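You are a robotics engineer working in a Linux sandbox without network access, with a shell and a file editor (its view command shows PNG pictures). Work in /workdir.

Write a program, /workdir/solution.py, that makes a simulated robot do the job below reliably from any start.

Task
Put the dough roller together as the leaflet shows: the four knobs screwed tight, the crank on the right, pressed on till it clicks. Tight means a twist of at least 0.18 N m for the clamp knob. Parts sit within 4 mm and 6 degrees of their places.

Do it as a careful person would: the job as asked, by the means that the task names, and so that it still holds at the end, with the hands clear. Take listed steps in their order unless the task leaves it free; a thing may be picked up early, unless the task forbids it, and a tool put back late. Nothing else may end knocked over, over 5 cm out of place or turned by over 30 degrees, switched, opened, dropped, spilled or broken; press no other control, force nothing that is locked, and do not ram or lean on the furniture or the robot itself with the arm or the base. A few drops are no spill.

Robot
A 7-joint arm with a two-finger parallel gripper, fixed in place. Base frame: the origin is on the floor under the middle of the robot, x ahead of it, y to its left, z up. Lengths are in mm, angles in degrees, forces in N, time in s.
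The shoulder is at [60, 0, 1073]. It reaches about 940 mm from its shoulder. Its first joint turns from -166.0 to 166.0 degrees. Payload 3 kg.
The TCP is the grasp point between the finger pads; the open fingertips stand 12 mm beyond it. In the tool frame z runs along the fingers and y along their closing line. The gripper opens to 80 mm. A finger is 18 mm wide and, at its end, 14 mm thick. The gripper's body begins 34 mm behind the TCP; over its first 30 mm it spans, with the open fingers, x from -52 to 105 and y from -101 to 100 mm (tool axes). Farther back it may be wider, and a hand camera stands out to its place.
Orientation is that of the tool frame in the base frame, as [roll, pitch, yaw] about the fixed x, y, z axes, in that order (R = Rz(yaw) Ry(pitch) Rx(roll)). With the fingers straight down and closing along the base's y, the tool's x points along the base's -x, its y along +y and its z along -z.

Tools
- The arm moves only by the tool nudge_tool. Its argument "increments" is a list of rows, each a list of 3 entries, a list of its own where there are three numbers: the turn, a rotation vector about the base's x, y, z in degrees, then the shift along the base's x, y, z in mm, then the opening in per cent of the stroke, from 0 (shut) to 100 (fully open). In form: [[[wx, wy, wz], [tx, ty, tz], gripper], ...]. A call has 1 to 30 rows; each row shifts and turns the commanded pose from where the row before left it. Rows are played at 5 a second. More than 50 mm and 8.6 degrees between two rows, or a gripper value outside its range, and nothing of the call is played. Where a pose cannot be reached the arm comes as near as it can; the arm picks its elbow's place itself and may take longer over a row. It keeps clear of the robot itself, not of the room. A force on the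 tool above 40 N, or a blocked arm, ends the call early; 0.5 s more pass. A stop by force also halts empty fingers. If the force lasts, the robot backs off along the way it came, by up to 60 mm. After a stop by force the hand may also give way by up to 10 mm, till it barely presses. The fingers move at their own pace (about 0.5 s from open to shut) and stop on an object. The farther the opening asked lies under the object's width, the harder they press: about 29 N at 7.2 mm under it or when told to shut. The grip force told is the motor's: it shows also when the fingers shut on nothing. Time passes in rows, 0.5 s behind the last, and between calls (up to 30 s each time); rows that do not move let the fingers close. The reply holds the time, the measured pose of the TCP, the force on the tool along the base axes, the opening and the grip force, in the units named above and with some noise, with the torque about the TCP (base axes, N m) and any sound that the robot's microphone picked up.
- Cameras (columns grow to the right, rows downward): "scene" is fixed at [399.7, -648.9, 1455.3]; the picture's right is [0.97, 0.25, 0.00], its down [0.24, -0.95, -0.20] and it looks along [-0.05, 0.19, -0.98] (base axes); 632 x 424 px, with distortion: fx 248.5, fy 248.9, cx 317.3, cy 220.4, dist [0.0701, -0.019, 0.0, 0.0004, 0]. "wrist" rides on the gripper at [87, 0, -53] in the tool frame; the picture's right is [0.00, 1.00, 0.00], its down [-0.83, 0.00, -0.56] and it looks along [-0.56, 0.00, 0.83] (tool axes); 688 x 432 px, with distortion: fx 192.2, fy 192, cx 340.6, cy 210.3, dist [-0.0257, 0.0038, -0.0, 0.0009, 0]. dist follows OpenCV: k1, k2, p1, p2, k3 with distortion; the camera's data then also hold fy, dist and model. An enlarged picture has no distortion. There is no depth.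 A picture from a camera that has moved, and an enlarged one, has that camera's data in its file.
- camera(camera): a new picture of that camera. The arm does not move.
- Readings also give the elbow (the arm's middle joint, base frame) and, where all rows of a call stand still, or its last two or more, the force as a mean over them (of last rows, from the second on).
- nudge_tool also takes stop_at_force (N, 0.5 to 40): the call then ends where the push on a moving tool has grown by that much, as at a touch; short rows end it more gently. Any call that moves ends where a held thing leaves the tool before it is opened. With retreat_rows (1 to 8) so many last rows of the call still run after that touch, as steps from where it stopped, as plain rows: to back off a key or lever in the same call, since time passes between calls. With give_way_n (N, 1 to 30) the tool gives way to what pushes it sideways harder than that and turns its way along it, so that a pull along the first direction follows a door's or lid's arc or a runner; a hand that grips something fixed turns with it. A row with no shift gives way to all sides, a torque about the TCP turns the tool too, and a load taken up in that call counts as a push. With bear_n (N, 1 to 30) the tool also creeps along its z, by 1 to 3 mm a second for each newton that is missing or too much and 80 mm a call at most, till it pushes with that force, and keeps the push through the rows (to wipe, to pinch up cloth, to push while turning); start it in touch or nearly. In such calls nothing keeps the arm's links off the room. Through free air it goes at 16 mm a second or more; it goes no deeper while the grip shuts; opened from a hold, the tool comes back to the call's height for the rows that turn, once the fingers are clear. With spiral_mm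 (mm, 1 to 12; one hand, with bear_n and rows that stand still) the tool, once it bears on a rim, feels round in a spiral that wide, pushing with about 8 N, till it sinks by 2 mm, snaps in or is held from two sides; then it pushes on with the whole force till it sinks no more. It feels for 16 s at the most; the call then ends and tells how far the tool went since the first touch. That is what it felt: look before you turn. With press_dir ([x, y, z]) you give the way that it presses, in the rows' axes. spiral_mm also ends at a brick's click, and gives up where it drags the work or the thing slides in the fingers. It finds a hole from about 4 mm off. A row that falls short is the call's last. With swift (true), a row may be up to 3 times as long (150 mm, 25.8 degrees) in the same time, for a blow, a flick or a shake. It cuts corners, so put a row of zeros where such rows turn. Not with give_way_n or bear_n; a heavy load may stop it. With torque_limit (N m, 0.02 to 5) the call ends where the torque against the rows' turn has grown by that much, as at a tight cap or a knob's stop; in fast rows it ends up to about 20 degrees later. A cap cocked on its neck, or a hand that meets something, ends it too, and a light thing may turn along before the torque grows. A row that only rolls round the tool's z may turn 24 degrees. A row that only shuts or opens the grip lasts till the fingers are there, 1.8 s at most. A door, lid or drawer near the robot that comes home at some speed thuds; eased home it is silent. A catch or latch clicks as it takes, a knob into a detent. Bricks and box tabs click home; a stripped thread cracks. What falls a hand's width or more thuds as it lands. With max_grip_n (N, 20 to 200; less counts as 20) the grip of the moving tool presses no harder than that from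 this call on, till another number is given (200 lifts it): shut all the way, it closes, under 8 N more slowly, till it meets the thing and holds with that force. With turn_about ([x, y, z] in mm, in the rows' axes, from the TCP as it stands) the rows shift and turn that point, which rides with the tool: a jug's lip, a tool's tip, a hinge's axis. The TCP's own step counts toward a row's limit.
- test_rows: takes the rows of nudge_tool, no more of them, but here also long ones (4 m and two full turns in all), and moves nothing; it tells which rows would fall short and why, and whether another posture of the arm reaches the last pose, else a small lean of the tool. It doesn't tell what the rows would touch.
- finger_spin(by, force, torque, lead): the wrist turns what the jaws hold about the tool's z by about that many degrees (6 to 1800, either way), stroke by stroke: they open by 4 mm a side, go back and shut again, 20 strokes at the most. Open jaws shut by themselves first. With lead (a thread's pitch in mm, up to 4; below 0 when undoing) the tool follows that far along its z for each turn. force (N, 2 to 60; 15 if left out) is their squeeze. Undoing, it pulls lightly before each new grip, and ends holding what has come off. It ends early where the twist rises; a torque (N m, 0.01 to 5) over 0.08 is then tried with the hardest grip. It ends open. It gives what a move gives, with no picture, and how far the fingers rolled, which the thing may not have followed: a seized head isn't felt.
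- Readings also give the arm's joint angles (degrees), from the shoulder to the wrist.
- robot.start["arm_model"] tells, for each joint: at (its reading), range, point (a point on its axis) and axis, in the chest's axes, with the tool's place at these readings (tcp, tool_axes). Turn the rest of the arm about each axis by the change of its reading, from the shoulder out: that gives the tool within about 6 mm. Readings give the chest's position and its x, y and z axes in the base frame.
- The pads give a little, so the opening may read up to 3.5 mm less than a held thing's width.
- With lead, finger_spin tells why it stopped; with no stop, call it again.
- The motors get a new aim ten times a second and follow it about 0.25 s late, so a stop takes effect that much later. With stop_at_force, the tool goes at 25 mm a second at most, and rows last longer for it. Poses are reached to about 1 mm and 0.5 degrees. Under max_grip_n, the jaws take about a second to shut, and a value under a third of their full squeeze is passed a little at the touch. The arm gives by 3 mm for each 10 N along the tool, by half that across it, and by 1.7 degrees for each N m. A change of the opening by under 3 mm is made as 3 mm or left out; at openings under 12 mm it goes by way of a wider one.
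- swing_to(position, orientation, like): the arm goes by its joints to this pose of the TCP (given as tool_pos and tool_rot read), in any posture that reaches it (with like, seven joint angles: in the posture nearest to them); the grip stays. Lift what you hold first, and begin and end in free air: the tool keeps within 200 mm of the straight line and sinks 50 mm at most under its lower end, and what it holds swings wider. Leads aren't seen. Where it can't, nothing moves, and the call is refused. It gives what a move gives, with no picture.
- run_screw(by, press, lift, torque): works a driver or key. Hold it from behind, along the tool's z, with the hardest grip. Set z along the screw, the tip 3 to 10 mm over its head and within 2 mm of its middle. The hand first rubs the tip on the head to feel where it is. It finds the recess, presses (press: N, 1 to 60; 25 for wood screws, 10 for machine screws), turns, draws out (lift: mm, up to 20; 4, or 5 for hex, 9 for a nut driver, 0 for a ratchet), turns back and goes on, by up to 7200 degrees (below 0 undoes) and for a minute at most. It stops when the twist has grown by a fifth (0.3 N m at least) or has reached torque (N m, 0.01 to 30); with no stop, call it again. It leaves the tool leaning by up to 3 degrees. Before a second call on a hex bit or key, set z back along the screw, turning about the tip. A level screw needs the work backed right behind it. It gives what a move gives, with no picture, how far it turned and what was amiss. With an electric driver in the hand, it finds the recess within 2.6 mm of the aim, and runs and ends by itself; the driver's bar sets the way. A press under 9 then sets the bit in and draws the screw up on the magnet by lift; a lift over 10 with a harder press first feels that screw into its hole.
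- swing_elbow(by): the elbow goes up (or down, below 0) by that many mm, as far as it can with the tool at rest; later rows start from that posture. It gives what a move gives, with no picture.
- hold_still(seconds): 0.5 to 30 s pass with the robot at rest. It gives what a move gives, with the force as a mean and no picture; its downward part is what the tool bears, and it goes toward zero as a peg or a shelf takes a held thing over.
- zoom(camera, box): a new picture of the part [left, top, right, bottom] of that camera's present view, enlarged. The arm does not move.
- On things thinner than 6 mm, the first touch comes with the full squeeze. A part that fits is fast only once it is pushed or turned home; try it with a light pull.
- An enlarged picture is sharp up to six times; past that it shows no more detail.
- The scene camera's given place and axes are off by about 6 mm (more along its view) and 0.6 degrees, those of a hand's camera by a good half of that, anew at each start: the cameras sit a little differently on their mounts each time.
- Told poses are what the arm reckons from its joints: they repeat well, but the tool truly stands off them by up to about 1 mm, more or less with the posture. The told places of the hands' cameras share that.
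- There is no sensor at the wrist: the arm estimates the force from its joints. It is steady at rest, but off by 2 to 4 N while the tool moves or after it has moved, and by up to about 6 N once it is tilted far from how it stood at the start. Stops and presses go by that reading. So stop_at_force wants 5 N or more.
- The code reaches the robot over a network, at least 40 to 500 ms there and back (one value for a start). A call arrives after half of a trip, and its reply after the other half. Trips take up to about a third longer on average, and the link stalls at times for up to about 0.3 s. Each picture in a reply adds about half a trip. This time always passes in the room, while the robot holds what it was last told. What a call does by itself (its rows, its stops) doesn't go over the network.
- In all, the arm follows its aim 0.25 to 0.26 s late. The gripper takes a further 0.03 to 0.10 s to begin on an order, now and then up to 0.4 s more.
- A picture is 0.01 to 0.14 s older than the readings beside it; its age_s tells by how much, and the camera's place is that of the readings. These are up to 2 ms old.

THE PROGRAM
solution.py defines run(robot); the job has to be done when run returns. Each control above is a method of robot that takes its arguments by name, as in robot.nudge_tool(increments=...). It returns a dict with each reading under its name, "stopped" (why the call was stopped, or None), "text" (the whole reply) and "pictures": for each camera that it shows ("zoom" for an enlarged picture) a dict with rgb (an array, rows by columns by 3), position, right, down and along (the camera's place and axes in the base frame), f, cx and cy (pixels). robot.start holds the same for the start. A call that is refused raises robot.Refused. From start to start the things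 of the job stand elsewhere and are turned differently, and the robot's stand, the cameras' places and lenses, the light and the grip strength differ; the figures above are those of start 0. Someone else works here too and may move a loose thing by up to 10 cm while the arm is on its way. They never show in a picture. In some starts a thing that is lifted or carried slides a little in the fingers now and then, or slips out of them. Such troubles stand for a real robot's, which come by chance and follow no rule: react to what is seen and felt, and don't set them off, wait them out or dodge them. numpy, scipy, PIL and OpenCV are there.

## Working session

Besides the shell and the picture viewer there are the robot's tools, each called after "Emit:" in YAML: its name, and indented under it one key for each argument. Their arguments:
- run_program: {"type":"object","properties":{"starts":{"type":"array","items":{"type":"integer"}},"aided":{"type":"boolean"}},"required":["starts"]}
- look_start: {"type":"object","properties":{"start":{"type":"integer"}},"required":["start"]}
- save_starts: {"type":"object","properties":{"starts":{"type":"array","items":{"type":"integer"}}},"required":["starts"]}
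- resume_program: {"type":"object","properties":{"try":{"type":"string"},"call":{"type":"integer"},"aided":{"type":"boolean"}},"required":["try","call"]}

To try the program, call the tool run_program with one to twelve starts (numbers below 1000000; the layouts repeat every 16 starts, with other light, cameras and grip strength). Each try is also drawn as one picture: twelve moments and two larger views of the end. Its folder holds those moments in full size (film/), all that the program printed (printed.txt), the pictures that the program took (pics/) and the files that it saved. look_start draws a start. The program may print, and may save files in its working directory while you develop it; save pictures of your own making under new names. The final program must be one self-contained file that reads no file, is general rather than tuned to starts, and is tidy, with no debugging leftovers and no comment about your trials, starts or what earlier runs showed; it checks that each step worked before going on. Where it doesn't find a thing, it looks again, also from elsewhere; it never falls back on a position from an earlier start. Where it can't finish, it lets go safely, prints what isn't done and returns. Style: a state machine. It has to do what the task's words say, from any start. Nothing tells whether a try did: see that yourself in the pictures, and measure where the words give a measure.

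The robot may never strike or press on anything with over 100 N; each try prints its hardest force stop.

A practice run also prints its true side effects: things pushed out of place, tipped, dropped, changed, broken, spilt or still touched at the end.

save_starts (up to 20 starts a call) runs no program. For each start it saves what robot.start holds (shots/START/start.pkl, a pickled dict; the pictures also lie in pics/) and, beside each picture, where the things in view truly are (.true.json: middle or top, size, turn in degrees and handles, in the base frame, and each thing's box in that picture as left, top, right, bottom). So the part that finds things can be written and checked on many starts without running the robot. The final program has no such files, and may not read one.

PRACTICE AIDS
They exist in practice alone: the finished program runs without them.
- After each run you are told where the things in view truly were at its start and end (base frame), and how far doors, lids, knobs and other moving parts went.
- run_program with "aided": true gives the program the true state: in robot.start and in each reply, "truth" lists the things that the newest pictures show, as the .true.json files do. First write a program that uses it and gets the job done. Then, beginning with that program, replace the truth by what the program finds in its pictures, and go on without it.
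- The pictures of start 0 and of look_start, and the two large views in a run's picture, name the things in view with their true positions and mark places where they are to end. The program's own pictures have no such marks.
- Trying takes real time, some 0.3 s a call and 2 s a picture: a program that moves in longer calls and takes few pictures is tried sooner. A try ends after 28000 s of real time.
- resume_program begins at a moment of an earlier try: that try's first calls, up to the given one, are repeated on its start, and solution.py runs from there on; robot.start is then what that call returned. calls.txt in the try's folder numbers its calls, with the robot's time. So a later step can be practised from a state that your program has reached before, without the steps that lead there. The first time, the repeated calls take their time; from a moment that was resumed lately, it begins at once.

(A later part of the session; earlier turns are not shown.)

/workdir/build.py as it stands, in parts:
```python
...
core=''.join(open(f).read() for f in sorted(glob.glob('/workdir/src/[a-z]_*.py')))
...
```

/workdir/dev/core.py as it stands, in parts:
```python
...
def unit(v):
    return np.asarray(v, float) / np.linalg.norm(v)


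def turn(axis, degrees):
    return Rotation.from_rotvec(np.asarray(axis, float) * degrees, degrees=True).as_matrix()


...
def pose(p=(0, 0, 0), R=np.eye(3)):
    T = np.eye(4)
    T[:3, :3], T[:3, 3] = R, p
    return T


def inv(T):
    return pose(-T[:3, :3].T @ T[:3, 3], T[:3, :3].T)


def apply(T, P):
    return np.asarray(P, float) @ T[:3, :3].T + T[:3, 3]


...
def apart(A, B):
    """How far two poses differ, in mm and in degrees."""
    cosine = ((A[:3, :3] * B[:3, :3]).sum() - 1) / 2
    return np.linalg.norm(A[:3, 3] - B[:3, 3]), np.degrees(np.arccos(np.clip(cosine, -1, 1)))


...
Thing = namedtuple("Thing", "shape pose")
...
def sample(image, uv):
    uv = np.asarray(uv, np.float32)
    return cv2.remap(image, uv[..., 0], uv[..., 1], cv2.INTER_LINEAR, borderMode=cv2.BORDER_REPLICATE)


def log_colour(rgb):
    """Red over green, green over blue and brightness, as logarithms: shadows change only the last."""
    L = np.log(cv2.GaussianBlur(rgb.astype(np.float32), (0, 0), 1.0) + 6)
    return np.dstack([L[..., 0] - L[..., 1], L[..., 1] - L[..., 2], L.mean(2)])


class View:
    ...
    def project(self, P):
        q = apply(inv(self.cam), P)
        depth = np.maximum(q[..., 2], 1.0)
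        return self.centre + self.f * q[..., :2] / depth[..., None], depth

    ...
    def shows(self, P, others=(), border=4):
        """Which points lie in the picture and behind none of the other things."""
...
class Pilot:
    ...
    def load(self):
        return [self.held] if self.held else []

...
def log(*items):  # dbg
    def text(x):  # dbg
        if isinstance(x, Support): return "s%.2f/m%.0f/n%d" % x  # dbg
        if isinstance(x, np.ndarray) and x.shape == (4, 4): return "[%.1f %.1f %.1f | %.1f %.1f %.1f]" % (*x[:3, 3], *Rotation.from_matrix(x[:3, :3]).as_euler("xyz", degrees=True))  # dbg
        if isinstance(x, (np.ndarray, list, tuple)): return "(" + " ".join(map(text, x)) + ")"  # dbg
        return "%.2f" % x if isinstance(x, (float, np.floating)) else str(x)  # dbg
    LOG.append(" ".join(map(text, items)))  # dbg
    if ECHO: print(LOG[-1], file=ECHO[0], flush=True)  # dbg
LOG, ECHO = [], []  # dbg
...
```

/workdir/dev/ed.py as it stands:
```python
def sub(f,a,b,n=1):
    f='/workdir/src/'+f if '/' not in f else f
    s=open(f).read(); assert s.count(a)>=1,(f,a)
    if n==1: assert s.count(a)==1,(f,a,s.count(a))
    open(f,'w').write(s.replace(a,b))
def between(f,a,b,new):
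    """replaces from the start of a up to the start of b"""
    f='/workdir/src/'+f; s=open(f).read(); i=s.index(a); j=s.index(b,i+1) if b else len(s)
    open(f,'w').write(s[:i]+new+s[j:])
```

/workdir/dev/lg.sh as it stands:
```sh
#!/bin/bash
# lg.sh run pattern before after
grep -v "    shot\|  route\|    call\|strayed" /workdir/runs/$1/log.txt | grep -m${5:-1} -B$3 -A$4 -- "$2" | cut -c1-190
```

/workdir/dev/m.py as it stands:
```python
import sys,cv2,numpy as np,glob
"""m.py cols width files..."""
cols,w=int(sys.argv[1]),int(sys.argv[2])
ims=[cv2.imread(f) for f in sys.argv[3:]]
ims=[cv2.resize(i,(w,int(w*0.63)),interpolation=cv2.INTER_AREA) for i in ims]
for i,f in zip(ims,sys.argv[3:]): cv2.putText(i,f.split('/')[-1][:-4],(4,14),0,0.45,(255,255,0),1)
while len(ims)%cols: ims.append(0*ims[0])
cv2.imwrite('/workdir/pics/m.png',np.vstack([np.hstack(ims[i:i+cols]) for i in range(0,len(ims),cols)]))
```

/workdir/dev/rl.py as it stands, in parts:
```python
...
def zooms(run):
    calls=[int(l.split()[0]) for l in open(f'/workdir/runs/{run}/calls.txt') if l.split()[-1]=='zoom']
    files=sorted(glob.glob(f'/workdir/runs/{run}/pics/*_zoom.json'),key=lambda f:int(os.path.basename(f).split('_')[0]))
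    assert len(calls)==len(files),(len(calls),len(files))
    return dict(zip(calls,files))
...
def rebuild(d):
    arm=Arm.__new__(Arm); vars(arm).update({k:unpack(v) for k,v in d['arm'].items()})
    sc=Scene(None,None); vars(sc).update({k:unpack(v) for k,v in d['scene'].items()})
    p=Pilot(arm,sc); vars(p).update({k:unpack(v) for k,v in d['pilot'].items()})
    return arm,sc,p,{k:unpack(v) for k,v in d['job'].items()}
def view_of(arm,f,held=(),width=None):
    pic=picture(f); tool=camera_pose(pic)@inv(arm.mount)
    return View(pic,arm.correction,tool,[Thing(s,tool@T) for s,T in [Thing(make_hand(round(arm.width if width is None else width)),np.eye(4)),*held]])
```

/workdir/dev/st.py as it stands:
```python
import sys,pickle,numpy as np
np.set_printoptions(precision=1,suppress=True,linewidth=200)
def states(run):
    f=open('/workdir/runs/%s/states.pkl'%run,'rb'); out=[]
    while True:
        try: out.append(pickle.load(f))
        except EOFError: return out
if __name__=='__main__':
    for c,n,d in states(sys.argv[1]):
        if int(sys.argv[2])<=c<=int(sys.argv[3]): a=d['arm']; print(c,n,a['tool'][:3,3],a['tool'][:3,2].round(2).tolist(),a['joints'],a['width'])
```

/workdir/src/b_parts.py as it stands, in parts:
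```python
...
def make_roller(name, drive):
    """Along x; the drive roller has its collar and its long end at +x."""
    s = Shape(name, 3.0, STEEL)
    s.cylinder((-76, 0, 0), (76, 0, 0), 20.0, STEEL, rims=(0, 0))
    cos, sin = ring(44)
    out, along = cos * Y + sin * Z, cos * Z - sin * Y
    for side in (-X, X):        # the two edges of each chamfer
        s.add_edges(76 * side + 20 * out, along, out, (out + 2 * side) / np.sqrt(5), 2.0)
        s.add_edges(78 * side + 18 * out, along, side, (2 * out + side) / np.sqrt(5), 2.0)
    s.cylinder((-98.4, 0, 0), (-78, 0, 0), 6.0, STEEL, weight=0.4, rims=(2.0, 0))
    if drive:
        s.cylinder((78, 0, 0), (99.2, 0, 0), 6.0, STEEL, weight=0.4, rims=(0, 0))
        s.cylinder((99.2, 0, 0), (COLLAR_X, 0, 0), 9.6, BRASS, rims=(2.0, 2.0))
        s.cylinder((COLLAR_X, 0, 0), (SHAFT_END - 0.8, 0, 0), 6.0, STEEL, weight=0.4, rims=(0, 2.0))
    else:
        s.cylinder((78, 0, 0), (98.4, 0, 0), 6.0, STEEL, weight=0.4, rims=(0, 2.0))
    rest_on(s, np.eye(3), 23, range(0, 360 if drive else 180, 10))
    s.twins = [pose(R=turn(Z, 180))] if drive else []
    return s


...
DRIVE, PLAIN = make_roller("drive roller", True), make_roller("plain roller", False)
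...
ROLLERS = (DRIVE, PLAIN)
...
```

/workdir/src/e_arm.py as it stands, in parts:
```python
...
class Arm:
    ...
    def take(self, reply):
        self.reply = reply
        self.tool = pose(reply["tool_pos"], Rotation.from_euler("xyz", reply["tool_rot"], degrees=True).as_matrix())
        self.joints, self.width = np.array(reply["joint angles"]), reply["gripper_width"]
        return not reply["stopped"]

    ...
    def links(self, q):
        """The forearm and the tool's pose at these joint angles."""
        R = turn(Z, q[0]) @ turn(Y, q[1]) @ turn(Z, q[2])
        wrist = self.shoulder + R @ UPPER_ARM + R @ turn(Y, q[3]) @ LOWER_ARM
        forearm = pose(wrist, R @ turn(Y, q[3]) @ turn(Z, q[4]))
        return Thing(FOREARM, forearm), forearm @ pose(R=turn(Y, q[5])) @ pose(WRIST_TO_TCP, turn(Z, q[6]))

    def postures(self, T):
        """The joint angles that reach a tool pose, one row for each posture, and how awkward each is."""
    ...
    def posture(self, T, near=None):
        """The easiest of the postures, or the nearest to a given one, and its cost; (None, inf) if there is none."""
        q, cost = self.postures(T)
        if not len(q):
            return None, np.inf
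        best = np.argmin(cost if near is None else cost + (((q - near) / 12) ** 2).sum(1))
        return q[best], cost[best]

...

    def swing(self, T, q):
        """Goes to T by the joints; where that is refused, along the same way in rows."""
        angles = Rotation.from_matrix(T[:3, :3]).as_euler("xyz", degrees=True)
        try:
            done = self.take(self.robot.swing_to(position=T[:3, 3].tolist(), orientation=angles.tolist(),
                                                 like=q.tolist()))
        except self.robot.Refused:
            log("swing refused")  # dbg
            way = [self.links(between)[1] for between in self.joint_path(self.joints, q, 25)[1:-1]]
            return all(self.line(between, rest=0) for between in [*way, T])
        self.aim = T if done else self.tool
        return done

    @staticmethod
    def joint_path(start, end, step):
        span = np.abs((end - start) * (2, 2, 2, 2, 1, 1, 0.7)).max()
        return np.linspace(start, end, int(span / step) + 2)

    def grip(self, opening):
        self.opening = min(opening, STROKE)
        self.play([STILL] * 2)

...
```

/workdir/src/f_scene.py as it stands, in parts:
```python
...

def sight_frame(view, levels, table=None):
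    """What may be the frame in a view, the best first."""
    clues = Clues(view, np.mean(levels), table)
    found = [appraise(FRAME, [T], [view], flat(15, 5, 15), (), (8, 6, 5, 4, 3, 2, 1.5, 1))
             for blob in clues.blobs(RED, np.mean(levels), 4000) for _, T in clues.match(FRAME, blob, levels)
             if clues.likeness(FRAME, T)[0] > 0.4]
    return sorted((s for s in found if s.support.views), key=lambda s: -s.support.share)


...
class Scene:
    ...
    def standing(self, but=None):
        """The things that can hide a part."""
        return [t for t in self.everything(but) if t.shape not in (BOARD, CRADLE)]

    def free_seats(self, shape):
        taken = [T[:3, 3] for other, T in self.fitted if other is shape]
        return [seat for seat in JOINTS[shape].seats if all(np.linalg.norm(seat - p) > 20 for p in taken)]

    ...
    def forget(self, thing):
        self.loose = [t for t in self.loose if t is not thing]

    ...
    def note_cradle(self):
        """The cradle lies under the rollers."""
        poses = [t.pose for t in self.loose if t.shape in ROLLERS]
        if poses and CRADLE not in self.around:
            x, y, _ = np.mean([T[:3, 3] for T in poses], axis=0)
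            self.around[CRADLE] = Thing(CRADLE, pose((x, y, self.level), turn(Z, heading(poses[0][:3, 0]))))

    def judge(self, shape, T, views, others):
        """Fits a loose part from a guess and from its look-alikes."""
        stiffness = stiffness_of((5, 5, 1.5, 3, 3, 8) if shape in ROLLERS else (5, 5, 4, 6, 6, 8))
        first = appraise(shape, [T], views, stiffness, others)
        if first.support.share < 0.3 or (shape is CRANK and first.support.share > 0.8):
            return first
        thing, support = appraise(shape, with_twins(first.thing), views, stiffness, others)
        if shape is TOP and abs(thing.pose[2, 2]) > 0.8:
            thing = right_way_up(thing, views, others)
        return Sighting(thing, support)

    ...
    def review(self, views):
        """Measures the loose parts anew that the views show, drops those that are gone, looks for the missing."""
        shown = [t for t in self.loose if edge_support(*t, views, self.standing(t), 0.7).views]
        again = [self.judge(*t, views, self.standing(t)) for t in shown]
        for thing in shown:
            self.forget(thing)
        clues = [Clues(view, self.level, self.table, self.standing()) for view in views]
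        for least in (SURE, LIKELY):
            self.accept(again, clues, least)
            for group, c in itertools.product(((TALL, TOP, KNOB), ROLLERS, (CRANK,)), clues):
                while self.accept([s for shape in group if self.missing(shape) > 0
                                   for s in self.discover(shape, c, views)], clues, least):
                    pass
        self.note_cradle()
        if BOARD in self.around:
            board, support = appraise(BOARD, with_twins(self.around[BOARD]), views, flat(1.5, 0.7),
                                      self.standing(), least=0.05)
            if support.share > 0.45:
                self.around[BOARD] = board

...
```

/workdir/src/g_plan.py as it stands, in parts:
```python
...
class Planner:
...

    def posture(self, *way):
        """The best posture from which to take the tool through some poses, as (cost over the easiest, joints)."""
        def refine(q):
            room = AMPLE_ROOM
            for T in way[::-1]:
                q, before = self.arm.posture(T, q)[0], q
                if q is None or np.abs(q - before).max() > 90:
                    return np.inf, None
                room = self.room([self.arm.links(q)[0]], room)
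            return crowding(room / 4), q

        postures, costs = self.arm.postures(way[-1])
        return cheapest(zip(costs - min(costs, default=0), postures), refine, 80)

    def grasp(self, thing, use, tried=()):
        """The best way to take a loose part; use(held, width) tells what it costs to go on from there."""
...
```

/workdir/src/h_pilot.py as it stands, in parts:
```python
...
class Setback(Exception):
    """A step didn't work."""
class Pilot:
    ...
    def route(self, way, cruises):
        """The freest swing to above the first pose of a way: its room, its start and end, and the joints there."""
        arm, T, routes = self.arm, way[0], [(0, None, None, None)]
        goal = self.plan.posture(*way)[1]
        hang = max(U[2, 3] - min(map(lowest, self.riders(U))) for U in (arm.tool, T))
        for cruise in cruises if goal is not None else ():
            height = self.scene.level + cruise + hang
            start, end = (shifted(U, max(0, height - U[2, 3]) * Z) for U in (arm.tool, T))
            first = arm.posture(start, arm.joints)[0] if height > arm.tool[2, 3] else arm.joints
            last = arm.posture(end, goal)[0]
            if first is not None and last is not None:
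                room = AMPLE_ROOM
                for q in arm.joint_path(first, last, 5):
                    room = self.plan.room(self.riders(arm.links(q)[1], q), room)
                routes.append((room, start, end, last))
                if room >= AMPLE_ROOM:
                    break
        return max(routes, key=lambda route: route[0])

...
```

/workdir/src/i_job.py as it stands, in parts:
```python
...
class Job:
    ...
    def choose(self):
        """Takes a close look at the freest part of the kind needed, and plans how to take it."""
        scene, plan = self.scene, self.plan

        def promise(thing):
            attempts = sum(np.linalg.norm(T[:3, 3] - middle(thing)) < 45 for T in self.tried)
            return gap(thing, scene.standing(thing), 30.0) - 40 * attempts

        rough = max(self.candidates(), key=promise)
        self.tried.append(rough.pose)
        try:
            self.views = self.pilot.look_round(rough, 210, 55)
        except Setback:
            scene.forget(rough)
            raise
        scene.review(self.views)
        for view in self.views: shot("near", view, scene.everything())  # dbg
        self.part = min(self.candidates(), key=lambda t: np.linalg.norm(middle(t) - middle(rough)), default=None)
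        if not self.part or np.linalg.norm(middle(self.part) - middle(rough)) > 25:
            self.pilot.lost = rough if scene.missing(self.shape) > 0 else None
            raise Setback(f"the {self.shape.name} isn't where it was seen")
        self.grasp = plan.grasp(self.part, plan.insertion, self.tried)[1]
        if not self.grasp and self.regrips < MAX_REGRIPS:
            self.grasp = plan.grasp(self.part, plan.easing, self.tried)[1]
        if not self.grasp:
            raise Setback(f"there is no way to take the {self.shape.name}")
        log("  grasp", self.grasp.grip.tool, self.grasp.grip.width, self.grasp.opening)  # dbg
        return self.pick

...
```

```bash
cd /workdir/dev && python3 - <<'E'
import pickle,numpy as np
rows=pickle.load(open('/tmp/col.pkl','rb'))
for kind in ('far','near'):
    for truth in (True,False):
        v=np.array([r[3]-r[4] for r in rows if r[1]==kind and r[2]==truth]); print(kind,truth,len(v),np.round(np.percentile(v,[0,2,5,10,50,90,98,100]),2).tolist())
print(sorted((round(float(r[5]),1),round(float(r[3]-r[4]),2)) for r in rows if r[2])[:14])
E
cd ..; dev/lg.sh 055_start79 "SETBACK" 16 48
```

```text
far True 70 [0.07, 0.12, 0.15, 0.19, 0.27, 0.36, 0.4, 0.46]
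far False 174 [-0.07, -0.06, -0.04, -0.03, -0.01, 0.02, 0.03, 0.06]
near True 40 [0.16, 0.24, 0.28, 0.29, 0.45, 0.56, 0.62, 0.62]
near False 79 [-0.02, -0.02, -0.02, -0.01, 0.0, 0.03, 0.04, 0.04]
[(1.7, 0.13), (1.8, 0.07), (2.1, 0.12), (2.1, 0.21), (2.4, 0.19), (2.5, 0.23), (2.5, 0.32), (2.5, 0.32), (2.6, 0.16), (2.6, 0.2), (2.6, 0.2), (2.6, 0.22), (2.6, 0.22), (2.6, 0.22)]
STATE next_step 213.00 cpu 103 wall 647
STATE choose 213.00 cpu 103 wall 647
  seen tall block [704.1 306.3 747.9 | -139.2 89.6 -85.2] s0.87/m267/n2 1.00 
  grasp [-9.4 0.0 -9.4 | 0.0 -45.0 180.0] 76 80.00
STATE pick 225.80 cpu 106 wall 667
  last look s0.91/m158/n1 (0.38 0.33)  (-17.00 54.00 29.50 111.60 -59.00 -15.00 -176.90)
  gripped (-0.42 0.04 -0.55) 75.80 of 76
STATE lift 247.20 cpu 107 wall 699
  FOREARM 14.65 (-11.00 64.10 28.40 99.40 -57.90 -12.90 -177.90)
STATE carry 250.20 cpu 107 wall 709
  in hand s0.99/m94/n1 s0.99/m94/n1 moved (0.48 -0.01 0.11 0.22 0.21 -0.14) w 75.80 
  insertion [-88.0 0.0 95.5 | 180.0 0.0 0.0] 0 [275.5 465.8 845.7 | 179.6 45.2 151.7]
  frame s0.88/m403/n1 (1.39 0.02 -0.03)  (0.88 0.58 0.88)
STATE align 273.30 cpu 108 wall 778
swing refused
  STOP nudge_tool {'increments': [[[-3.876565404214768, -3.508805547032643, 0.44784137256325374], [11.614069478966059, -15.317141909855422, -18.918659514014735], 0.0]]} t: 286.4 | tool_pos: 
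SETBACK a move was stopped: stopped in row 1: the force on the tool passed its limit at 40 N (the readings are from after the stop); the commanded pose is now the measured one
STATE recover 286.40 cpu 108 wall 814
STATE carry 289.00 cpu 108 wall 821
  in hand s0.94/m86/n1 s0.95/m86/n1 moved (-0.88 0.07 0.58 0.08 -3.04 0.05) w 75.60 
  insertion [-88.0 0.0 95.5 | 180.0 0.0 0.0] 0 [276.5 466.0 846.0 | 179.6 42.2 151.8]
  frame s0.87/m419/n1 (-0.27 -0.09 -0.01)  (0.87 0.87 0.87)
STATE align 301.90 cpu 110 wall 861
swing refused
  STOP nudge_tool {'increments': [[[-4.605270535635302, -1.5773485489273014, 0.1787126818196294], [4.446179827191827, -17.238859757682633, -31.415290209064665], 0.0]]} t: 313.2 | tool_pos: [
SETBACK a move was stopped: stopped in row 1: the force on the tool passed its limit at 41 N (the readings are from after the stop); the commanded pose is now the measured one
STATE recover 313.20 cpu 110 wall 895
STATE carry 315.80 cpu 110 wall 903
  in hand s0.94/m85/n1 s0.94/m85/n1 moved (-0.07 0.01 -0.01 -0.09 -0.19 0.03) w 75.60 
  insertion [-88.0 0.0 95.5 | 180.0 0.0 0.0] 0 [276.2 466.0 846.0 | 179.8 42.0 151.8]
  frame s0.87/m420/n1 (0.25 0.01 -0.00)  (0.87 0.87 0.87)
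STATE align 328.00 cpu 111 wall 938
swing refused
  STOP nudge_tool {'increments': [[[-3.8504895245233426, -3.4270842419372176, 0.43654744233773357], [11.19407359381654, -15.280519699730633, -19.188395597316457], 0.0]]} t: 340.5 | tool_pos:
SETBACK a move was stopped: stopped in row 1: the force on the tool passed its limit at 49 N (the readings are from after the stop); the commanded pose is now the measured one
STATE recover 340.50 cpu 111 wall 967
STATE carry 343.10 cpu 111 wall 977
  in hand s0.96/m90/n1 s0.97/m90/n1 moved (0.01 0.01 0.03 0.18 0.30 -0.00) w 75.60 
  insertion [-88.0 0.0 95.5 | 180.0 0.0 0.0] 0 [276.4 466.0 846.0 | 179.6 42.3 151.8]
  frame s0.88/m434/n1 (-0.07 0.00 -0.01)  (0.88 0.88 0.88)
STATE align 355.10 cpu 112 wall 1012
swing refused
  STOP nudge_tool {'increments': [[[-3.8142633166687747, -3.477896976339694, 0.44917554775622137], [11.586814509930605, -15.24396681023103, -18.71062193373814], 0.0]]} t: 366.9 | tool_pos: [
SETBACK a move was stopped: stopped in row 1: the force on the tool passed its limit at 49 N (the readings are from after the stop); the commanded pose is now the measured one
STATE recover 366.90 cpu 113 wall 1047
STATE carry 369.30 cpu 113 wall 1055
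  in hand s0.97/m90/n1 s0.97/m90/n1 moved (-0.09 0.03 0.02 0.05 -0.25 0.05) w 75.60 
  insertion [-88.0 0.0 95.5 | 180.0 0.0 0.0] 0 [276.3 466.0 846.0 | 179.6 42.0 151.9]
  frame s0.85/m406/n1 (-0.17 -0.26 -0.01)  (0.85 0.86 0.85)
STATE align 381.40 cpu 114 wall 1097
swing refused
  STOP nudge_tool {'increments': [[[-3.7902072243384093, -3.4501361633187697, 0.4523742598737905], [11.478448017166357, -15.096548766382682, -18.5448583124072], 0.0]]} t: 393.5 | tool_pos: [
SETBACK a move was stopped: stopped in row 1: the force on the tool passed its limit at 50 N (the readings are from after the stop); the commanded pose is now the measured one
STATE recover 393.50 cpu 114 wall 1132
STATE put_down 395.90 cpu 114 wall 1140
swing refused
  in hand s0.96/m89/n1 s0.96/m90/n1 moved (-0.14 -0.06 0.15 -0.09 1.02 0.32) w 75.60 
STATE next_step 427.10 cpu 115 wall 1222
STATE choose 427.10 cpu 115 wall 1222
SETBACK there is no free way
STATE recover 427.10 cpu 115 wall 1222
STATE next_step 428.30 cpu 115 wall 1223
STATE search 428.30 cpu 115 wall 1223
  seen top block [498.5 264.5 758.1 | 1.0 0.6 55.3] s0.81/m377/n3 0.94 
  seen top block [519.8 186.8 757.6 | 0.1 1.1 135.0] s0.77/m335/n3 0.92 
```

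```bash
cd /workdir && grep -v "    shot" runs/055_start79/log.txt | grep -m1 -B12 -A1 "STOP" | cut -c1-900; grep -c "swing refused" runs/0[345]*/log.txt | grep -v ":0"; python3 dev/st.py 055_start79 100 185 | cut -c1-170; grep -h "route room" runs/055*/log.txt | awk '$3<25 {print $3}' | sort -n | uniq -c | tr '\n' ';'
```

```text
  FOREARM 14.65 (-11.00 64.10 28.40 99.40 -57.90 -12.90 -177.90)
    call 135
STATE carry 250.20 cpu 107 wall 709
    call 137
  in hand s0.99/m94/n1 s0.99/m94/n1 moved (0.48 -0.01 0.11 0.22 0.21 -0.14) w 75.80 
  insertion [-88.0 0.0 95.5 | 180.0 0.0 0.0] 0 [275.5 465.8 845.7 | 179.6 45.2 151.7]
  route room 25.00 to [275.5 465.8 968.7 | 179.6 45.2 151.7] up 352.22 down 216.00
  frame s0.88/m403/n1 (1.39 0.02 -0.03)  (0.88 0.58 0.88)
STATE align 273.30 cpu 108 wall 778
    call 142
  route room 25.00 to [276.9 465.9 924.2 | 179.6 45.2 151.7] up 25.82 down 70.53
swing refused
  STOP nudge_tool {'increments': [[[-3.876565404214768, -3.508805547032643, 0.44784137256325374], [11.614069478966059, -15.317141909855422, -18.918659514014735], 0.0]]} t: 286.4 | tool_pos: [227.1, 428.4, 837.2] | tool_rot: [-157.2, 14.6, 156.2] | contact_force: [-1.3, -1.0, 1.0] | wrist_torque: [0.1, 0.09, 0.02] | gripper_width: 75.6 | grip_force: 35.8 | joint angles: [-51.5, -36.4, 123.9, 126.2, 21.2, 60.0, 83.1] | elbow: [-26.0, 218.9, 1299.9] | joints allow a turn about the tool's z of: [30.0, -310.0] | chest position: [0.2, 0.1, 1073.0] | chest axes: [[1.0, 0.0, 0.0], [0.0, 1.0, 0.0], [0.0, 0.0, 1.0]] | stops so far: 1, the hardest at 40 N | stopped in row 1: the force on the tool passed its limit at 40 N (the readings are from after the stop); the commanded pose is now the measured one
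SETBACK a move was stopped: stopped in row 1: the force on the tool passed its limit at 40 N (the readings are from after the stop); the commanded pose is now the measured one
runs/032_start24/log.txt:1
runs/032_start29/log.txt:3
runs/046_start49/log.txt:1
runs/048_start102/log.txt:5
runs/048_start103/log.txt:1
runs/048_start104/log.txt:4
runs/048_start105/log.txt:1
runs/050_start56/log.txt:3
runs/050_start59/log.txt:2
runs/051_start56/log.txt:14
runs/051_start59/log.txt:8
runs/052_start56/log.txt:1
runs/055_start72/log.txt:1
runs/055_start79/log.txt:6
102 align [440.2 379.  962. ] [0.01, 0.0, -1.0] [ 44.7   6.1   0.3 128.3  -0.4  45.3 -16.6] 15.8
106 slide_on [439.5 379.3 933.6] [0.01, -0.0, -1.0] [ 44.5   9.    0.5 129.4  -0.6  41.4 -16.4] 15.8
109 release [439.6 379.7 855.6] [0.01, 0.0, -1.0] [ 47.   18.4  -1.9 130.2   0.7  31.2 -17.3] 15.8
112 check [438.8 379.2 921. ] [0.01, -0.0, -1.0] [ 46.7  10.3  -1.6 129.8   0.   39.6 -16.8] 23.7
119 done [448.  368.6 984.9] [-0.18, 0.18, -0.97] [  42.1    4.7   -2.4  126.2   19.3   51.9 -107.6] 23.7
119 next_step [448.  368.6 984.9] [-0.18, 0.18, -0.97] [  42.1    4.7   -2.4  126.2   19.3   51.9 -107.6] 23.7
119 choose [448.  368.6 984.9] [-0.18, 0.18, -0.97] [  42.1    4.7   -2.4  126.2   19.3   51.9 -107.6] 23.7
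126 pick [666.  384.2 870.5] [0.18, -0.38, -0.91] [ 40.3  47.   -3.6  78.3 -24.5  62.8 -64.8] 23.7
135 lift [698.1 298.2 757.3] [0.42, 0.56, -0.71] [ -11.    64.1   28.4   99.4  -57.9  -12.9 -177.9] 75.8
137 carry [698.3 298.3 832.5] [0.42, 0.56, -0.71] [ -18.6   56.3   37.3  106.2  -57.4   -6.7 -178.6] 75.8
142 align [275.6 466.  968.9] [0.63, -0.33, -0.7] [-35.3 -25.6 110.  127.1 -24.2  56.9 118.1] 75.6
155 recover [227.1 428.4 837.2] [0.06, -0.45, -0.89] [-51.5 -36.4 123.9 126.2  21.2  60.   83.1] 75.6
157 carry [227.2 428.5 852.2] [0.06, -0.45, -0.89] [-49.9 -34.8 121.8 126.4  19.8  61.5  83.5] 75.6
162 align [276.8 466.3 963.4] [0.59, -0.31, -0.74] [-34.7 -26.4 108.4 127.9 -20.   54.2 114.9] 75.6
174 recover [223.2 431.6 839. ] [-0.0, -0.42, -0.91] [-52.6 -35.2 124.2 126.3  24.2  60.1  80.7] 75.6
176 carry [223.4 431.6 854.1] [-0.01, -0.41, -0.91] [-51.  -33.4 122.2 126.5  22.8  61.5  81.2] 75.6
181 align [277.  466.1 961.5] [0.59, -0.31, -0.74] [-35.1 -26.6 108.8 127.9 -19.7  54.1 114.8] 75.6
      3 0;
```

```bash
cd /workdir && grep -v "    shot" runs/055_start79/log.txt | grep -m1 -A22 "STATE put_down" | cut -c1-200;  python3 dev/st.py 055_start79 228 262 | cut -c1-170; dev/lg.sh 055_start72 "SETBACK" 22 60 | grep -v "  seen"
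```

```text
STATE put_down 395.90 cpu 114 wall 1140
    call 236
  route room 25.00 to [631.6 264.9 815.3 | 180.0 37.5 24.9] up 108.04 down 141.63
swing refused
  in hand s0.96/m89/n1 s0.96/m90/n1 moved (-0.14 -0.06 0.15 -0.09 1.02 0.32) w 75.60 
STATE next_step 427.10 cpu 115 wall 1222
    call 252
STATE choose 427.10 cpu 115 wall 1222
    call 252
  route room 0 to [635.4 266.3 918.9 | 180.0 15.0 24.9]
  route room 0 to [495.8 201.7 1219.7 | -180.0 0.0 -155.2]
  route room 0 to [635.4 266.3 918.9 | 180.0 15.0 24.9]
SETBACK there is no free way
STATE recover 427.10 cpu 115 wall 1222
    call 252
STATE next_step 428.30 cpu 115 wall 1223
    call 253
STATE search 428.30 cpu 115 wall 1223
    call 253
  route room 25.00 to [657.3 178.5 1062.1 | 180.0 -10.0 -163.4] up 132.31 down 0.00
  route room 25.00 to [567.7 361.6 1062.1 | -180.0 -10.0 -144.6] up 0.00 down 0.00
  route room 25.00 to [423.9 506.1 1062.1 | -180.0 -10.0 -125.8] up 0.00 down 0.00
  route room 25.00 to [241.0 596.4 1062.1 | -180.0 -10.0 -106.9] up 0.00 down 0.00
234 recover [229.8 427.9 834.4] [0.11, -0.45, -0.89] [-50.  -37.5 123.4 126.9  19.7  57.9  85.2] 75.6
236 put_down [230.8 428.1 848.9] [0.11, -0.45, -0.89] [-48.3 -36.  121.2 127.2  18.4  59.2  85.4] 75.6
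252 next_step [659.2 278.6 820. ] [-0.55, -0.26, -0.79] [  12.1   86.6   62.1   24.3  -57.2  119.2 -170.3] 80.0
252 choose [659.2 278.6 820. ] [-0.55, -0.26, -0.79] [  12.1   86.6   62.1   24.3  -57.2  119.2 -170.3] 80.0
252 recover [659.2 278.6 820. ] [-0.55, -0.26, -0.79] [  12.1   86.6   62.1   24.3  -57.2  119.2 -170.3] 80.0
253 next_step [650.6 274.9 807.7] [-0.55, -0.26, -0.79] [   3.7   81.6   58.2   42.1  -50.7  112.5 -164.6] 80.0
253 search [650.6 274.9 807.7] [-0.55, -0.26, -0.79] [   3.7   81.6   58.2   42.1  -50.7  112.5 -164.6] 80.0
  grasp [0.0 0.0 9.0 | 180.0 0.0 90.0] 16 36
STATE pick 390.30 cpu 110 wall 951
  last look s0.99/m161/n1 (0.50 0.36)  (60.20 40.00 -1.70 96.80 1.30 42.70 84.70)
  gripped (-0.33 0.05 0.28) 16.00 of 16
STATE lift 418.10 cpu 111 wall 983
STATE carry 421.50 cpu 111 wall 992
  in hand s0.96/m132/n1 s0.96/m133/n1 moved (-0.66 0.59 0.67 -0.04 -0.33 -0.29) w 16.00 
  insertion [88.0 0.0 126.5 | 0.0 0.0 0.0] 18 [43.3 607.2 876.3 | -180.0 -0.3 -105.8]
  frame s0.84/m196/n1 (0.30 0.05 -0.04)  (0.84 0.45 0.46)
STATE align 427.90 cpu 111 wall 1015
  in hand s0.94/m126/n1 s0.94/m126/n1 moved (-0.05 -0.01 0.04 -0.00 0.12 0.02) w 16.00 
STATE slide_on 433.20 cpu 112 wall 1030
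  entered -4.29 (-1.10 -0.10 -0.70) None
  fed -0.19 (-0.70 0.30 -1.40) None
STATE release 438.10 cpu 112 wall 1050
STATE check 442.80 cpu 112 wall 1059
  frame s0.00/m-0/n0 (-0.13 -0.01 0.14)  (0.00 0.00 0.00)
  examined top block s0.89/m313/n2 (-0.18 1.05 15.09) 0.50 
SETBACK the top block isn't home
STATE press 450.40 cpu 113 wall 1069
  fed 1.65 (0.50 -2.60 4.40) None
  STOP nudge_tool {'increments': [[[0.0, 0.0, 0.0], [0.0, 0.0, 9.0], 0.0], [[0.0, 0.0, 0.0], [0.0, 0.0, 9.0], 0.0], [[0.0, 0.0, 0.0], [0.0, 0.0, 9.0], 0.0], [[0.0, 0.0, 0.0], [0.0, 0.0, 9.0]
SETBACK a move was stopped: stopped in row 2: the force on the tool passed its limit at 40 N (the readings are from after the stop); the commanded pose is now the measured one
STATE recover 462.60 cpu 113 wall 1090
STATE check 465.90 cpu 113 wall 1098
  frame s0.85/m445/n2 (-0.14 0.13 0.01)  (0.85 0.60 0.84)
  examined top block s0.83/m225/n2 (0.72 -0.26 1.55) 0.56 
STATE done 473.20 cpu 113 wall 1109
STATE next_step 473.20 cpu 113 wall 1109
STATE choose 473.20 cpu 113 wall 1109
  grasp [0.0 0.0 9.0 | 180.0 0.0 -90.0] 16 36
STATE pick 484.30 cpu 115 wall 1125
  last look s0.99/m161/n1 (0.77 0.36)  (52.30 27.80 5.10 119.00 -5.40 33.20 -42.40)
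  gripped (0.83 -1.18 -0.20) 16.00 of 16
STATE lift 504.70 cpu 116 wall 1151
STATE carry 508.10 cpu 116 wall 1161
  in hand s0.94/m127/n1 s0.94/m127/n1 moved (-0.04 0.58 0.04 -0.24 -0.49 -0.06) w 16.00 
  insertion [-88.0 0.0 126.5 | 0.0 0.0 180.0] 18 [212.8 559.8 876.2 | -179.8 -0.5 -105.6]
  HEARD heard: thud
SETBACK the top block has slipped out of the fingers
STATE recover 512.30 cpu 116 wall 1174
STATE next_step 513.50 cpu 116 wall 1175
STATE search 513.50 cpu 116 wall 1175
STATE choose 521.50 cpu 117 wall 1186
SETBACK there is no way to take the top block
STATE recover 532.90 cpu 121 wall 1204
STATE next_step 538.30 cpu 121 wall 1209
STATE choose 538.30 cpu 121 wall 1209
SETBACK there is no way to take the top block
STATE recover 551.80 cpu 125 wall 1227
STATE next_step 557.40 cpu 125 wall 1233
STATE choose 557.40 cpu 125 wall 1233
SETBACK there is no way to take the top block
STATE recover 568.40 cpu 129 wall 1251
STATE next_step 573.90 cpu 129 wall 1255
STATE choose 573.90 cpu 129 wall 1255
SETBACK there is no way to take the top block
STATE recover 588.40 cpu 134 wall 1274
STATE next_step 594.10 cpu 134 wall 1280
STATE choose 594.10 cpu 134 wall 1280
  grasp [10.8 0.0 10.8 | 180.0 45.0 0.0] 76 80.00
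STATE pick 606.20 cpu 136 wall 1295
  last look s0.96/m164/n1 (0.93 0.93)  (39.60 39.10 16.10 109.70 44.90 53.90 43.30)
  gripped (-0.77 0.39 0.15) 75.70 of 76
STATE lift 626.10 cpu 136 wall 1315
STATE carry 629.50 cpu 136 wall 1323
  in hand s0.97/m91/n1 s0.81/m108/n1 moved (0.31 0.56 -0.59 -0.12 -1.34 -0.25) w 75.70 
  insertion [-88.0 0.0 126.5 | 0.0 0.0 180.0] 0 [221.6 558.7 878.2 | 179.9 43.7 -15.9]
  frame s0.90/m241/n1 (-0.44 -0.12 -0.04)  (0.90 0.88 0.88)
STATE align 638.90 cpu 137 wall 1349
  in hand s0.98/m91/n1 s0.81/m108/n1 moved (-0.17 0.06 0.26 0.01 0.65 -0.08) w 75.70 
STATE slide_on 644.90 cpu 137 wall 1362
```

```bash
cd /workdir && grep -h "STOP" runs/055_start72/log.txt | sed 's/.*t: \([0-9]\)/t: \1/' | cut -c1-420; grep -h "  STOP" runs/055_start72/log.txt | cut -c320-620; dev/lg.sh 055_start76 "  STOP" 8 4; grep -h "  STOP" runs/055_start76/log.txt | cut -c1-700;  grep -A14 "slipped out" runs/055_start72/log.txt | cut -c1-150; for f in runs/0[345]*/log.txt; do grep -v "    shot\|  route\|    call\|strayed" $f | awk -v f=$f '/^STATE/ {s=$2} /  STOP/ {print f, s, $2}'; done | sort | uniq -c
```

```text
t: 462.6 | tool_pos: [39.7, 608.8, 889.4] | tool_rot: [179.9, 0.1, -105.5] | contact_force: [0.0, 0.4, 0.2] | wrist_torque: [0.01, 0.17, -0.04] | gripper_width: 0.0 | grip_force: 0.0 | joint angles: [92.9, 24.0, -1.0, 114.3, 0.7, 41.6, 17.0] | elbow: [50.9, 204.0, 1328.0] | joints allow a turn about the tool's z of: [110.0, -260.0] | chest position: [-0.1, -0.1, 1072.9] | chest axes: [[1.0, 0.0, 0.0], [0.0, 1.0, 0.00
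ntact_force: [0.0, 0.4, 0.2] | wrist_torque: [0.01, 0.17, -0.04] | gripper_width: 0.0 | grip_force: 0.0 | joint angles: [92.9, 24.0, -1.0, 114.3, 0.7, 41.6, 17.0] | elbow: [50.9, 204.0, 1328.0] | joints allow a turn about the tool's z of: [110.0, -260.0] | chest position: [-0.1, -0.1, 1072.9] | chest
STATE lift 685.00 cpu 127 wall 1632
STATE carry 688.10 cpu 127 wall 1638
  in hand s0.80/m40/n1 s0.80/m41/n1 moved (-0.49 0.35 0.60 -0.08 -0.13 0.01) w 25.00 
  insertion [88.0 27.0 146.5 | 0.0 0.0 165.0] 6.70 [470.3 501.9 899.9 | -179.9 -0.1 -132.1]
  frame s0.91/m365/n1 (-0.51 0.01 -0.00)  (0.91 0.61 0.65)
STATE align 696.20 cpu 129 wall 1656
  in hand s0.81/m41/n1 s0.81/m41/n1 moved (-0.07 0.05 0.08 -0.03 0.01 -0.07) w 25.00 
STATE start_thread 704.40 cpu 131 wall 1673
  STOP nudge_tool {'increments': [[[5.535811923799177e-19, 3.396393844084577e-19, 3.849392943986418e-17], [0.05697705076603654, 0.012123995059035053, -0.9749993730199407], 0.0], [[5.53581192
  pressed -0.11 (0.00 0.00 0.00) (2.80 -1.00 0.70) stopped in row 7: the force on the tool passed its limit at 40 N (the readings are from after the stop); the commanded pose is now the meas
  turned -0.11 (-0.01 0.38 0.00) (2.00 -0.50 -1.70)
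  pulled 0.00 (1.60 -2.90 -8.70)
STATE release 713.40 cpu 131 wall 1702
  STOP nudge_tool {'increments': [[[5.535811923799177e-19, 3.396393844084577e-19, 3.849392943986418e-17], [0.05697705076603654, 0.012123995059035053, -0.9749993730199407], 0.0], [[5.535811923799177e-19, 3.396393844084577e-19, 3.849392943986418e-17], [0.05697705076603654, 0.012123995059035053, -0.9749993730199407], 0. t: 708.1 | tool_pos: [470.3, 501.3, 900.7] | tool_rot: [179.8, 0.0, -72.2] | contact_force: [2.8, -1.0, 0.7] | wrist_torque: [0.16, 0.35, 0.01] | gripper_width: 25.2 | grip_force: 32.4 | joint angles: [40.3, 29.2, 11.4, 104.4, -7.4, 47.3, -52.4] | elbow: [221.2, 158.1, 1309.0] | joints allow a turn about the tool's z of: [210.0, -180.0] | chest position: [0.1, 0.2, 1073.2] | che
SETBACK the top block has slipped out of the fingers
STATE recover 512.30 cpu 116 wall 1174
    call 278
STATE next_step 513.50 cpu 116 wall 1175
    call 279
STATE search 513.50 cpu 116 wall 1175
    call 279
  route room 25.00 to [279.3 495.3 976.8 | 180.0 15.0 -64.4] up 0.00 down 0.00
  route room 25.00 to [308.9 575.6 976.8 | 180.0 15.0 25.6] up 0.00 down 0.00
  seen top block [252.0 552.6 748.1 | -173.5 -87.8 -30.7] s0.82/m265/n2 0.96 
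    shot 47 search
    shot 48 search
STATE choose 521.50 cpu 117 wall 1186
    call 285
  route room 25.00 to [264.3 557.6 897.8 | 180.0 15.0 25.8] up 0.00 down 26.56
      1 runs/032_start27/log.txt start_thread nudge_tool
      1 runs/032_start29/log.txt start_thread nudge_tool
      2 runs/032_start30/log.txt press nudge_tool
      1 runs/035_start26/log.txt give_up nudge_tool
      2 runs/035_start26/log.txt put_down nudge_tool
      1 runs/039_start32/log.txt press nudge_tool
      1 runs/046_start49/log.txt pick nudge_tool
      1 runs/046_start49/log.txt press nudge_tool
      1 runs/046_start49/log.txt tighten finger_spin
      6 runs/050_start56/log.txt press nudge_tool
      1 runs/050_start59/log.txt press nudge_tool
      1 runs/055_start72/log.txt press nudge_tool
      1 runs/055_start76/log.txt start_thread nudge_tool
      5 runs/055_start79/log.txt align nudge_tool
```

```bash
cd /workdir && python3 dev/m.py 2 700 runs/055_start72/s04{7,9}_*.jpg && echo ok
```

```text
ok
```

View /workdir/pics/m.png

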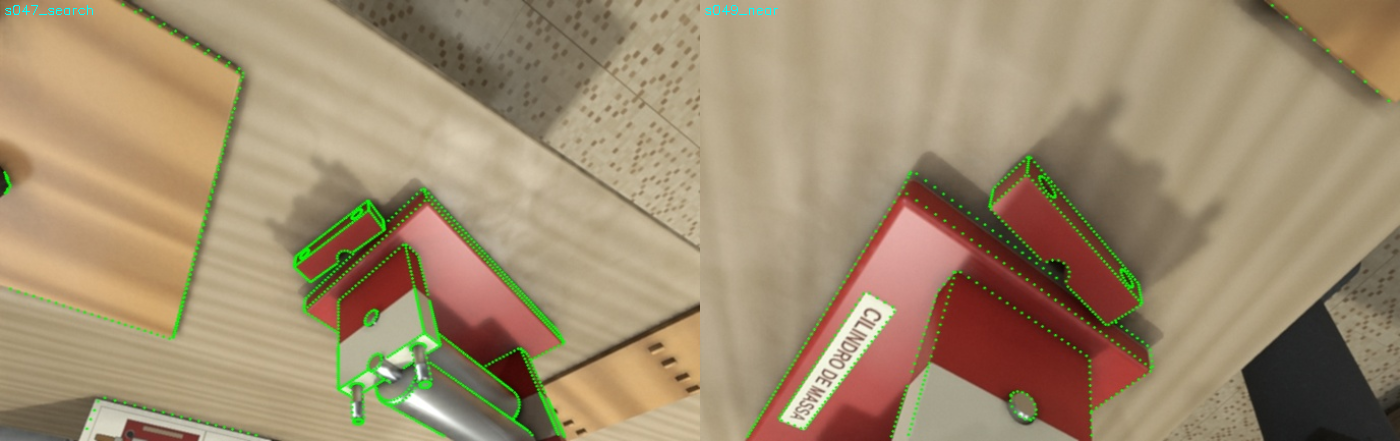

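```bash
cd /workdir/dev && cat resume_tail.py && python3 - <<'E'
from ed import *
sub('b_parts.py',"    s.twins = [pose(R=turn(Z, 180))] if drive else []\n","")
sub('f_scene.py','''def sight_frame(view''','''def collar(T, views, things):
    """Above 0 if the views show a yellow ring on a grey shaft at a roller's +x end, below if not; 0 if it is hidden."""
    bands = (((100.3, 101.1, 101.9), 9.6), ((110, 112, 114), 6.0))
    others, found = [Thing(PLAIN if shape is DRIVE else shape, U) for shape, U in things], []
    for view in views:
        out = unit(apply(inv(T), view.eye) * (0, 1, 1))
        P = apply(T, [x * X + r * turn(X, angle) @ out for xs, r in bands for x in xs for angle in range(-40, 41, 20)])
        if view.shows(P, others).all():
            brass, steel = sample(log_colour(view.rgb), view.project(P)[0].reshape(2, -1, 2)).mean(1)
            found.append((brass - steel) @ (-1, 1, 0) - 0.1)
    return max(found, default=0)


def sight_frame(view''')
sub('f_scene.py','''    def judge(self''','''    def tell_rollers_apart(self, views):
        """Takes the roller's end that looks most like it for the one with the collar."""
        rollers = [t for shape in ROLLERS for t in self.loose if t.shape is shape]
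        if rollers and self.free_seats(DRIVE):
            score, drive, T = max(((collar(T, views, self.standing()), t, T) for t in rollers
                                   for T in (t.pose, t.pose @ pose(R=turn(Z, 180)))), key=lambda end: end[0])
            log("  collar", score, T)  # dbg
            for t in rollers:
                self.forget(t)
                is_drive = t is drive and (score >= 0 or len(rollers) > 1)
                self.loose.append(Thing(DRIVE, T) if is_drive else Thing(PLAIN, t.pose))

    def judge(self''')
sub('f_scene.py',"        self.note_cradle()\n","        self.tell_rollers_apart(views)\n        self.note_cradle()\n")
sub('i_job.py','''        self.grasp = plan.grasp(self.part, plan.insertion, self.tried)[1]
''','''        if self.shape is DRIVE and collar(self.part.pose, self.views, scene.standing()) <= 0 and self.setbacks < 5:
            raise Setback("the drive roller's collar isn't to be seen")
        self.grasp = plan.grasp(self.part, plan.insertion, self.tried)[1]
''')
between('e_arm.py',"    def swing(self","    @staticmethod",'''    def swing(self, T, q):
        """Goes to T by the joints; where that is refused, along the same way in shorter swings."""
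        def go(T, q):
            angles = Rotation.from_matrix(T[:3, :3]).as_euler("xyz", degrees=True)
            done = self.take(self.robot.swing_to(position=T[:3, 3].tolist(), orientation=angles.tolist(),
                                                 like=q.tolist()))
            self.aim = T if done else self.tool
            if np.abs(q - self.joints).max() > 8: log("  OFF POSTURE", q, self.joints)  # dbg
            return done

        try:
            return go(T, q)
        except self.robot.Refused:
            import sys; log("swing refused", sys.exc_info()[1], self.joints, q)  # dbg
            way = self.joint_path(self.joints, q, 60)[1:-1]
            return all(go(self.links(between)[1], between) for between in way) and go(T, q)

''')
sub('g_plan.py','''    def posture(self, *way):
        """The best posture from which to take the tool through some poses, as (cost over the easiest, joints)."""''','''    def posture(self, *way, present=None):
        """The best posture from which to take the tool through some poses, as (cost over the easiest, joints)."""''')
sub('g_plan.py','''        postures, costs = self.arm.postures(way[-1])
''','''        postures, costs = self.arm.postures(way[-1])
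        if present is not None:
            costs = costs + 5 * (np.abs(postures - present)[:, :6].max(1) > 40)
''')
sub('h_pilot.py',"goal = self.plan.posture(*way)[1]","goal = self.plan.posture(*way, present=arm.joints if apart(T, arm.tool)[1] < 6 else None)[1]")
E
cd .. && python3 build.py - && cat > dev/t_col2.py <<'E'
from rl import *
for run in sys.argv[1:]:
    S=states(run); Zs=zooms(run); C=sorted(Zs)
    i=[k for k,s in enumerate(S) if s[1]=='pick'][0]
    arm,sc,p,j=rebuild(S[i-1][2]); cs=[c for c in C if c<=S[i][0]]
    sc.tell_rollers_apart([view_of(arm,Zs[c],width=80) for c in cs[3:8]]); a=core.LOG[-1]
    sc.review([view_of(arm,Zs[c],width=80) for c in cs[-2:]])
    print(run,a,[l for l in core.LOG if 'collar' in l][-1],[l.split()[-2] for l in core.LOG[-4:] if 'roller' in l],flush=True)
E
cd dev; python3 t_col2.py 055_start75 052_start59 055_start72 055_start73 055_start87; cd ..; grep -B3 "swing refused" runs/055_start72/log.txt runs/048_start104/log.txt runs/048_start102/log.txt | grep "call\|refused\|route" | cut -c1-160 | head -40
```

```text
def unpack(x):
    shapes = {s.name: s for s in (FRAME, DRIVE, PLAIN, TALL, TOP, KNOB, CRANK, BOARD, LEAFLET, CRADLE)}
    if isinstance(x, tuple) and len(x) and isinstance(x[0], str):
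        if x[0] == "THING": return Thing(shapes[x[1]], x[2])
        if x[0] == "SHAPE": return shapes[x[1]]
        if x[0] == "INS": return Insertion(*(list(x[1:]) + [None])[:3])
        if x[0] == "GRASP": return Grasp(Grip(*x[1]), x[2])
    if isinstance(x, list): return [unpack(y) for y in x]
    if isinstance(x, dict): return {shapes[k]: unpack(v) for k, v in x.items()}
    return x


def restore(robot):
    import pickle
    f = open("/workdir/runs/%s/states.pkl" % RESUME[0], "rb"); best = None
    while True:
        try: item = pickle.load(f)
        except EOFError: break
        if item[0] == RESUME[1]: best = item
    _, name, d = best
    CALLS[0] = RESUME[1]
    arm = Arm.__new__(Arm); arm.robot = robot
    vars(arm).update({k: unpack(v) for k, v in d["arm"].items()})
    arm.lens = robot.camera(camera="wrist")["pictures"]["wrist"]; arm.wait(0.5)
    scene = Scene(None, None); vars(scene).update({k: unpack(v) for k, v in d["scene"].items()})
    pilot = Pilot(arm, scene); vars(pilot).update({k: unpack(v) for k, v in d["pilot"].items()})
    real = Arm.__init__; Arm.__init__ = lambda s, r: None
    job = Job(robot); Arm.__init__ = real
    vars(job).update({k: unpack(v) for k, v in d["job"].items()})
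    job.arm, job.scene, job.pilot, job.plan, job.views = arm, scene, pilot, pilot.plan, []
    return job, getattr(job, name)


def resumed(robot):
    job, state = restore(robot)
    if "experiment" in globals(): return experiment(job)
    job.find_frame, first = state, job.find_frame
    if STOP:
        plain_step = job.next_step
        def next_step():
            STOP[0] -= 1
            return plain_step() if STOP[0] > 0 else None
        job.next_step = next_step
    job.run()


def run(robot, wrap=run):
    wrap(robot, resumed)
055_start75   collar 0.00 [97.0 809.6 767.2 | 0.0 -0.6 60.8]   collar 0.40 [96.5 808.3 767.9 | 0.0 -0.8 61.1] ['s0.67/m399/n2', 's0.59/m227/n2']
052_start59   collar 0.06 [98.2 809.2 767.7 | 0.0 -0.5 60.9]   collar 0.52 [97.6 808.9 768.1 | 0.0 -0.1 61.0] ['s0.80/m694/n2', 's0.81/m503/n2']
055_start72   collar 0.24 [-102.3 581.5 768.0 | -0.0 0.2 77.8]   collar 0.40 [-101.9 581.2 768.1 | -0.0 -0.1 77.7] ['s0.84/m596/n2', 's0.70/m481/n2']
055_start73   collar 0.21 [583.9 -331.3 768.0 | -0.0 -0.6 -40.3]   collar 0.44 [584.1 -331.4 768.6 | -0.0 -0.2 -40.2] ['s0.73/m538/n2', 's0.72/m375/n2']
055_start87   collar 0.26 [728.9 -257.4 767.7 | 0.0 0.0 -50.0]   collar 0.51 [728.1 -257.4 767.6 | 0.0 -0.5 -49.8] ['s0.74/m553/n2', 's0.70/m351/n2']
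runs/055_start72/log.txt-  route room 25.00 to [140.4 713.7 1117.5 | -180.0 25.0 -96.5] up 0.00 down 0.00
runs/055_start72/log.txt-  route room 25.00 to [-251.9 619.4 1061.9 | -180.0 -10.0 -63.4] up 0.00 down 0.00
runs/055_start72/log.txt:swing refused
runs/048_start104/log.txt-  route up 0.00 down 0.00 to [142.8 717.0 1115.4 | -180.0 25.0 -96.7]
runs/048_start104/log.txt-  route up 0.00 down 0.00 to [-249.4 624.3 1059.9 | 180.0 -10.0 -63.7]
runs/048_start104/log.txt:swing refused
runs/048_start104/log.txt-    call 202
runs/048_start104/log.txt-  route up 0.00 down 32.39 to [-259.6 631.8 891.8 | 180.0 -25.0 -23.1]
runs/048_start104/log.txt:swing refused
runs/048_start104/log.txt-  route up 0.00 down 0.00 to [138.7 689.6 1063.2 | -180.0 -10.0 -96.6]
runs/048_start104/log.txt-  route up 0.00 down 0.00 to [-61.0 683.4 1063.2 | 180.0 -10.0 -80.0]
runs/048_start104/log.txt-  route up 0.00 down 0.00 to [-250.7 620.6 1063.2 | 180.0 -10.0 -63.5]
runs/048_start104/log.txt:swing refused
runs/048_start104/log.txt-  route up 0.00 down 0.00 to [138.6 689.8 1063.2 | -180.0 -10.0 -96.6]
runs/048_start104/log.txt-  route up 0.00 down 0.00 to [-61.1 683.6 1063.2 | 180.0 -10.0 -80.0]
runs/048_start104/log.txt-  route up 0.00 down 0.00 to [-250.7 620.8 1063.2 | 180.0 -10.0 -63.5]
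runs/048_start104/log.txt:swing refused
runs/048_start102/log.txt-    call 1001
runs/048_start102/log.txt-  route up 0.00 down 0.00 to [-157.2 8.3 993.1 | -180.0 15.0 145.7]
runs/048_start102/log.txt:swing refused
runs/048_start102/log.txt-  route up 0.00 down 0.00 to [-141.1 -85.4 993.1 | -180.0 15.0 -124.3]
runs/048_start102/log.txt:swing refused
runs/048_start102/log.txt-    call 1035
runs/048_start102/log.txt-  route up 0.00 down 0.00 to [-73.6 114.2 978.7 | 180.0 -25.0 -40.9]
runs/048_start102/log.txt:swing refused
runs/048_start102/log.txt-    call 1045
runs/048_start102/log.txt-  route up 25.86 down 254.37 to [-5.2 76.6 823.0 | 176.4 23.0 97.0]
runs/048_start102/log.txt:swing refused
runs/048_start102/log.txt-    call 1057
runs/048_start102/log.txt-  route up 0.00 down 0.00 to [-83.0 125.3 1063.6 | 180.0 15.0 139.1]
runs/048_start102/log.txt:swing refused
```

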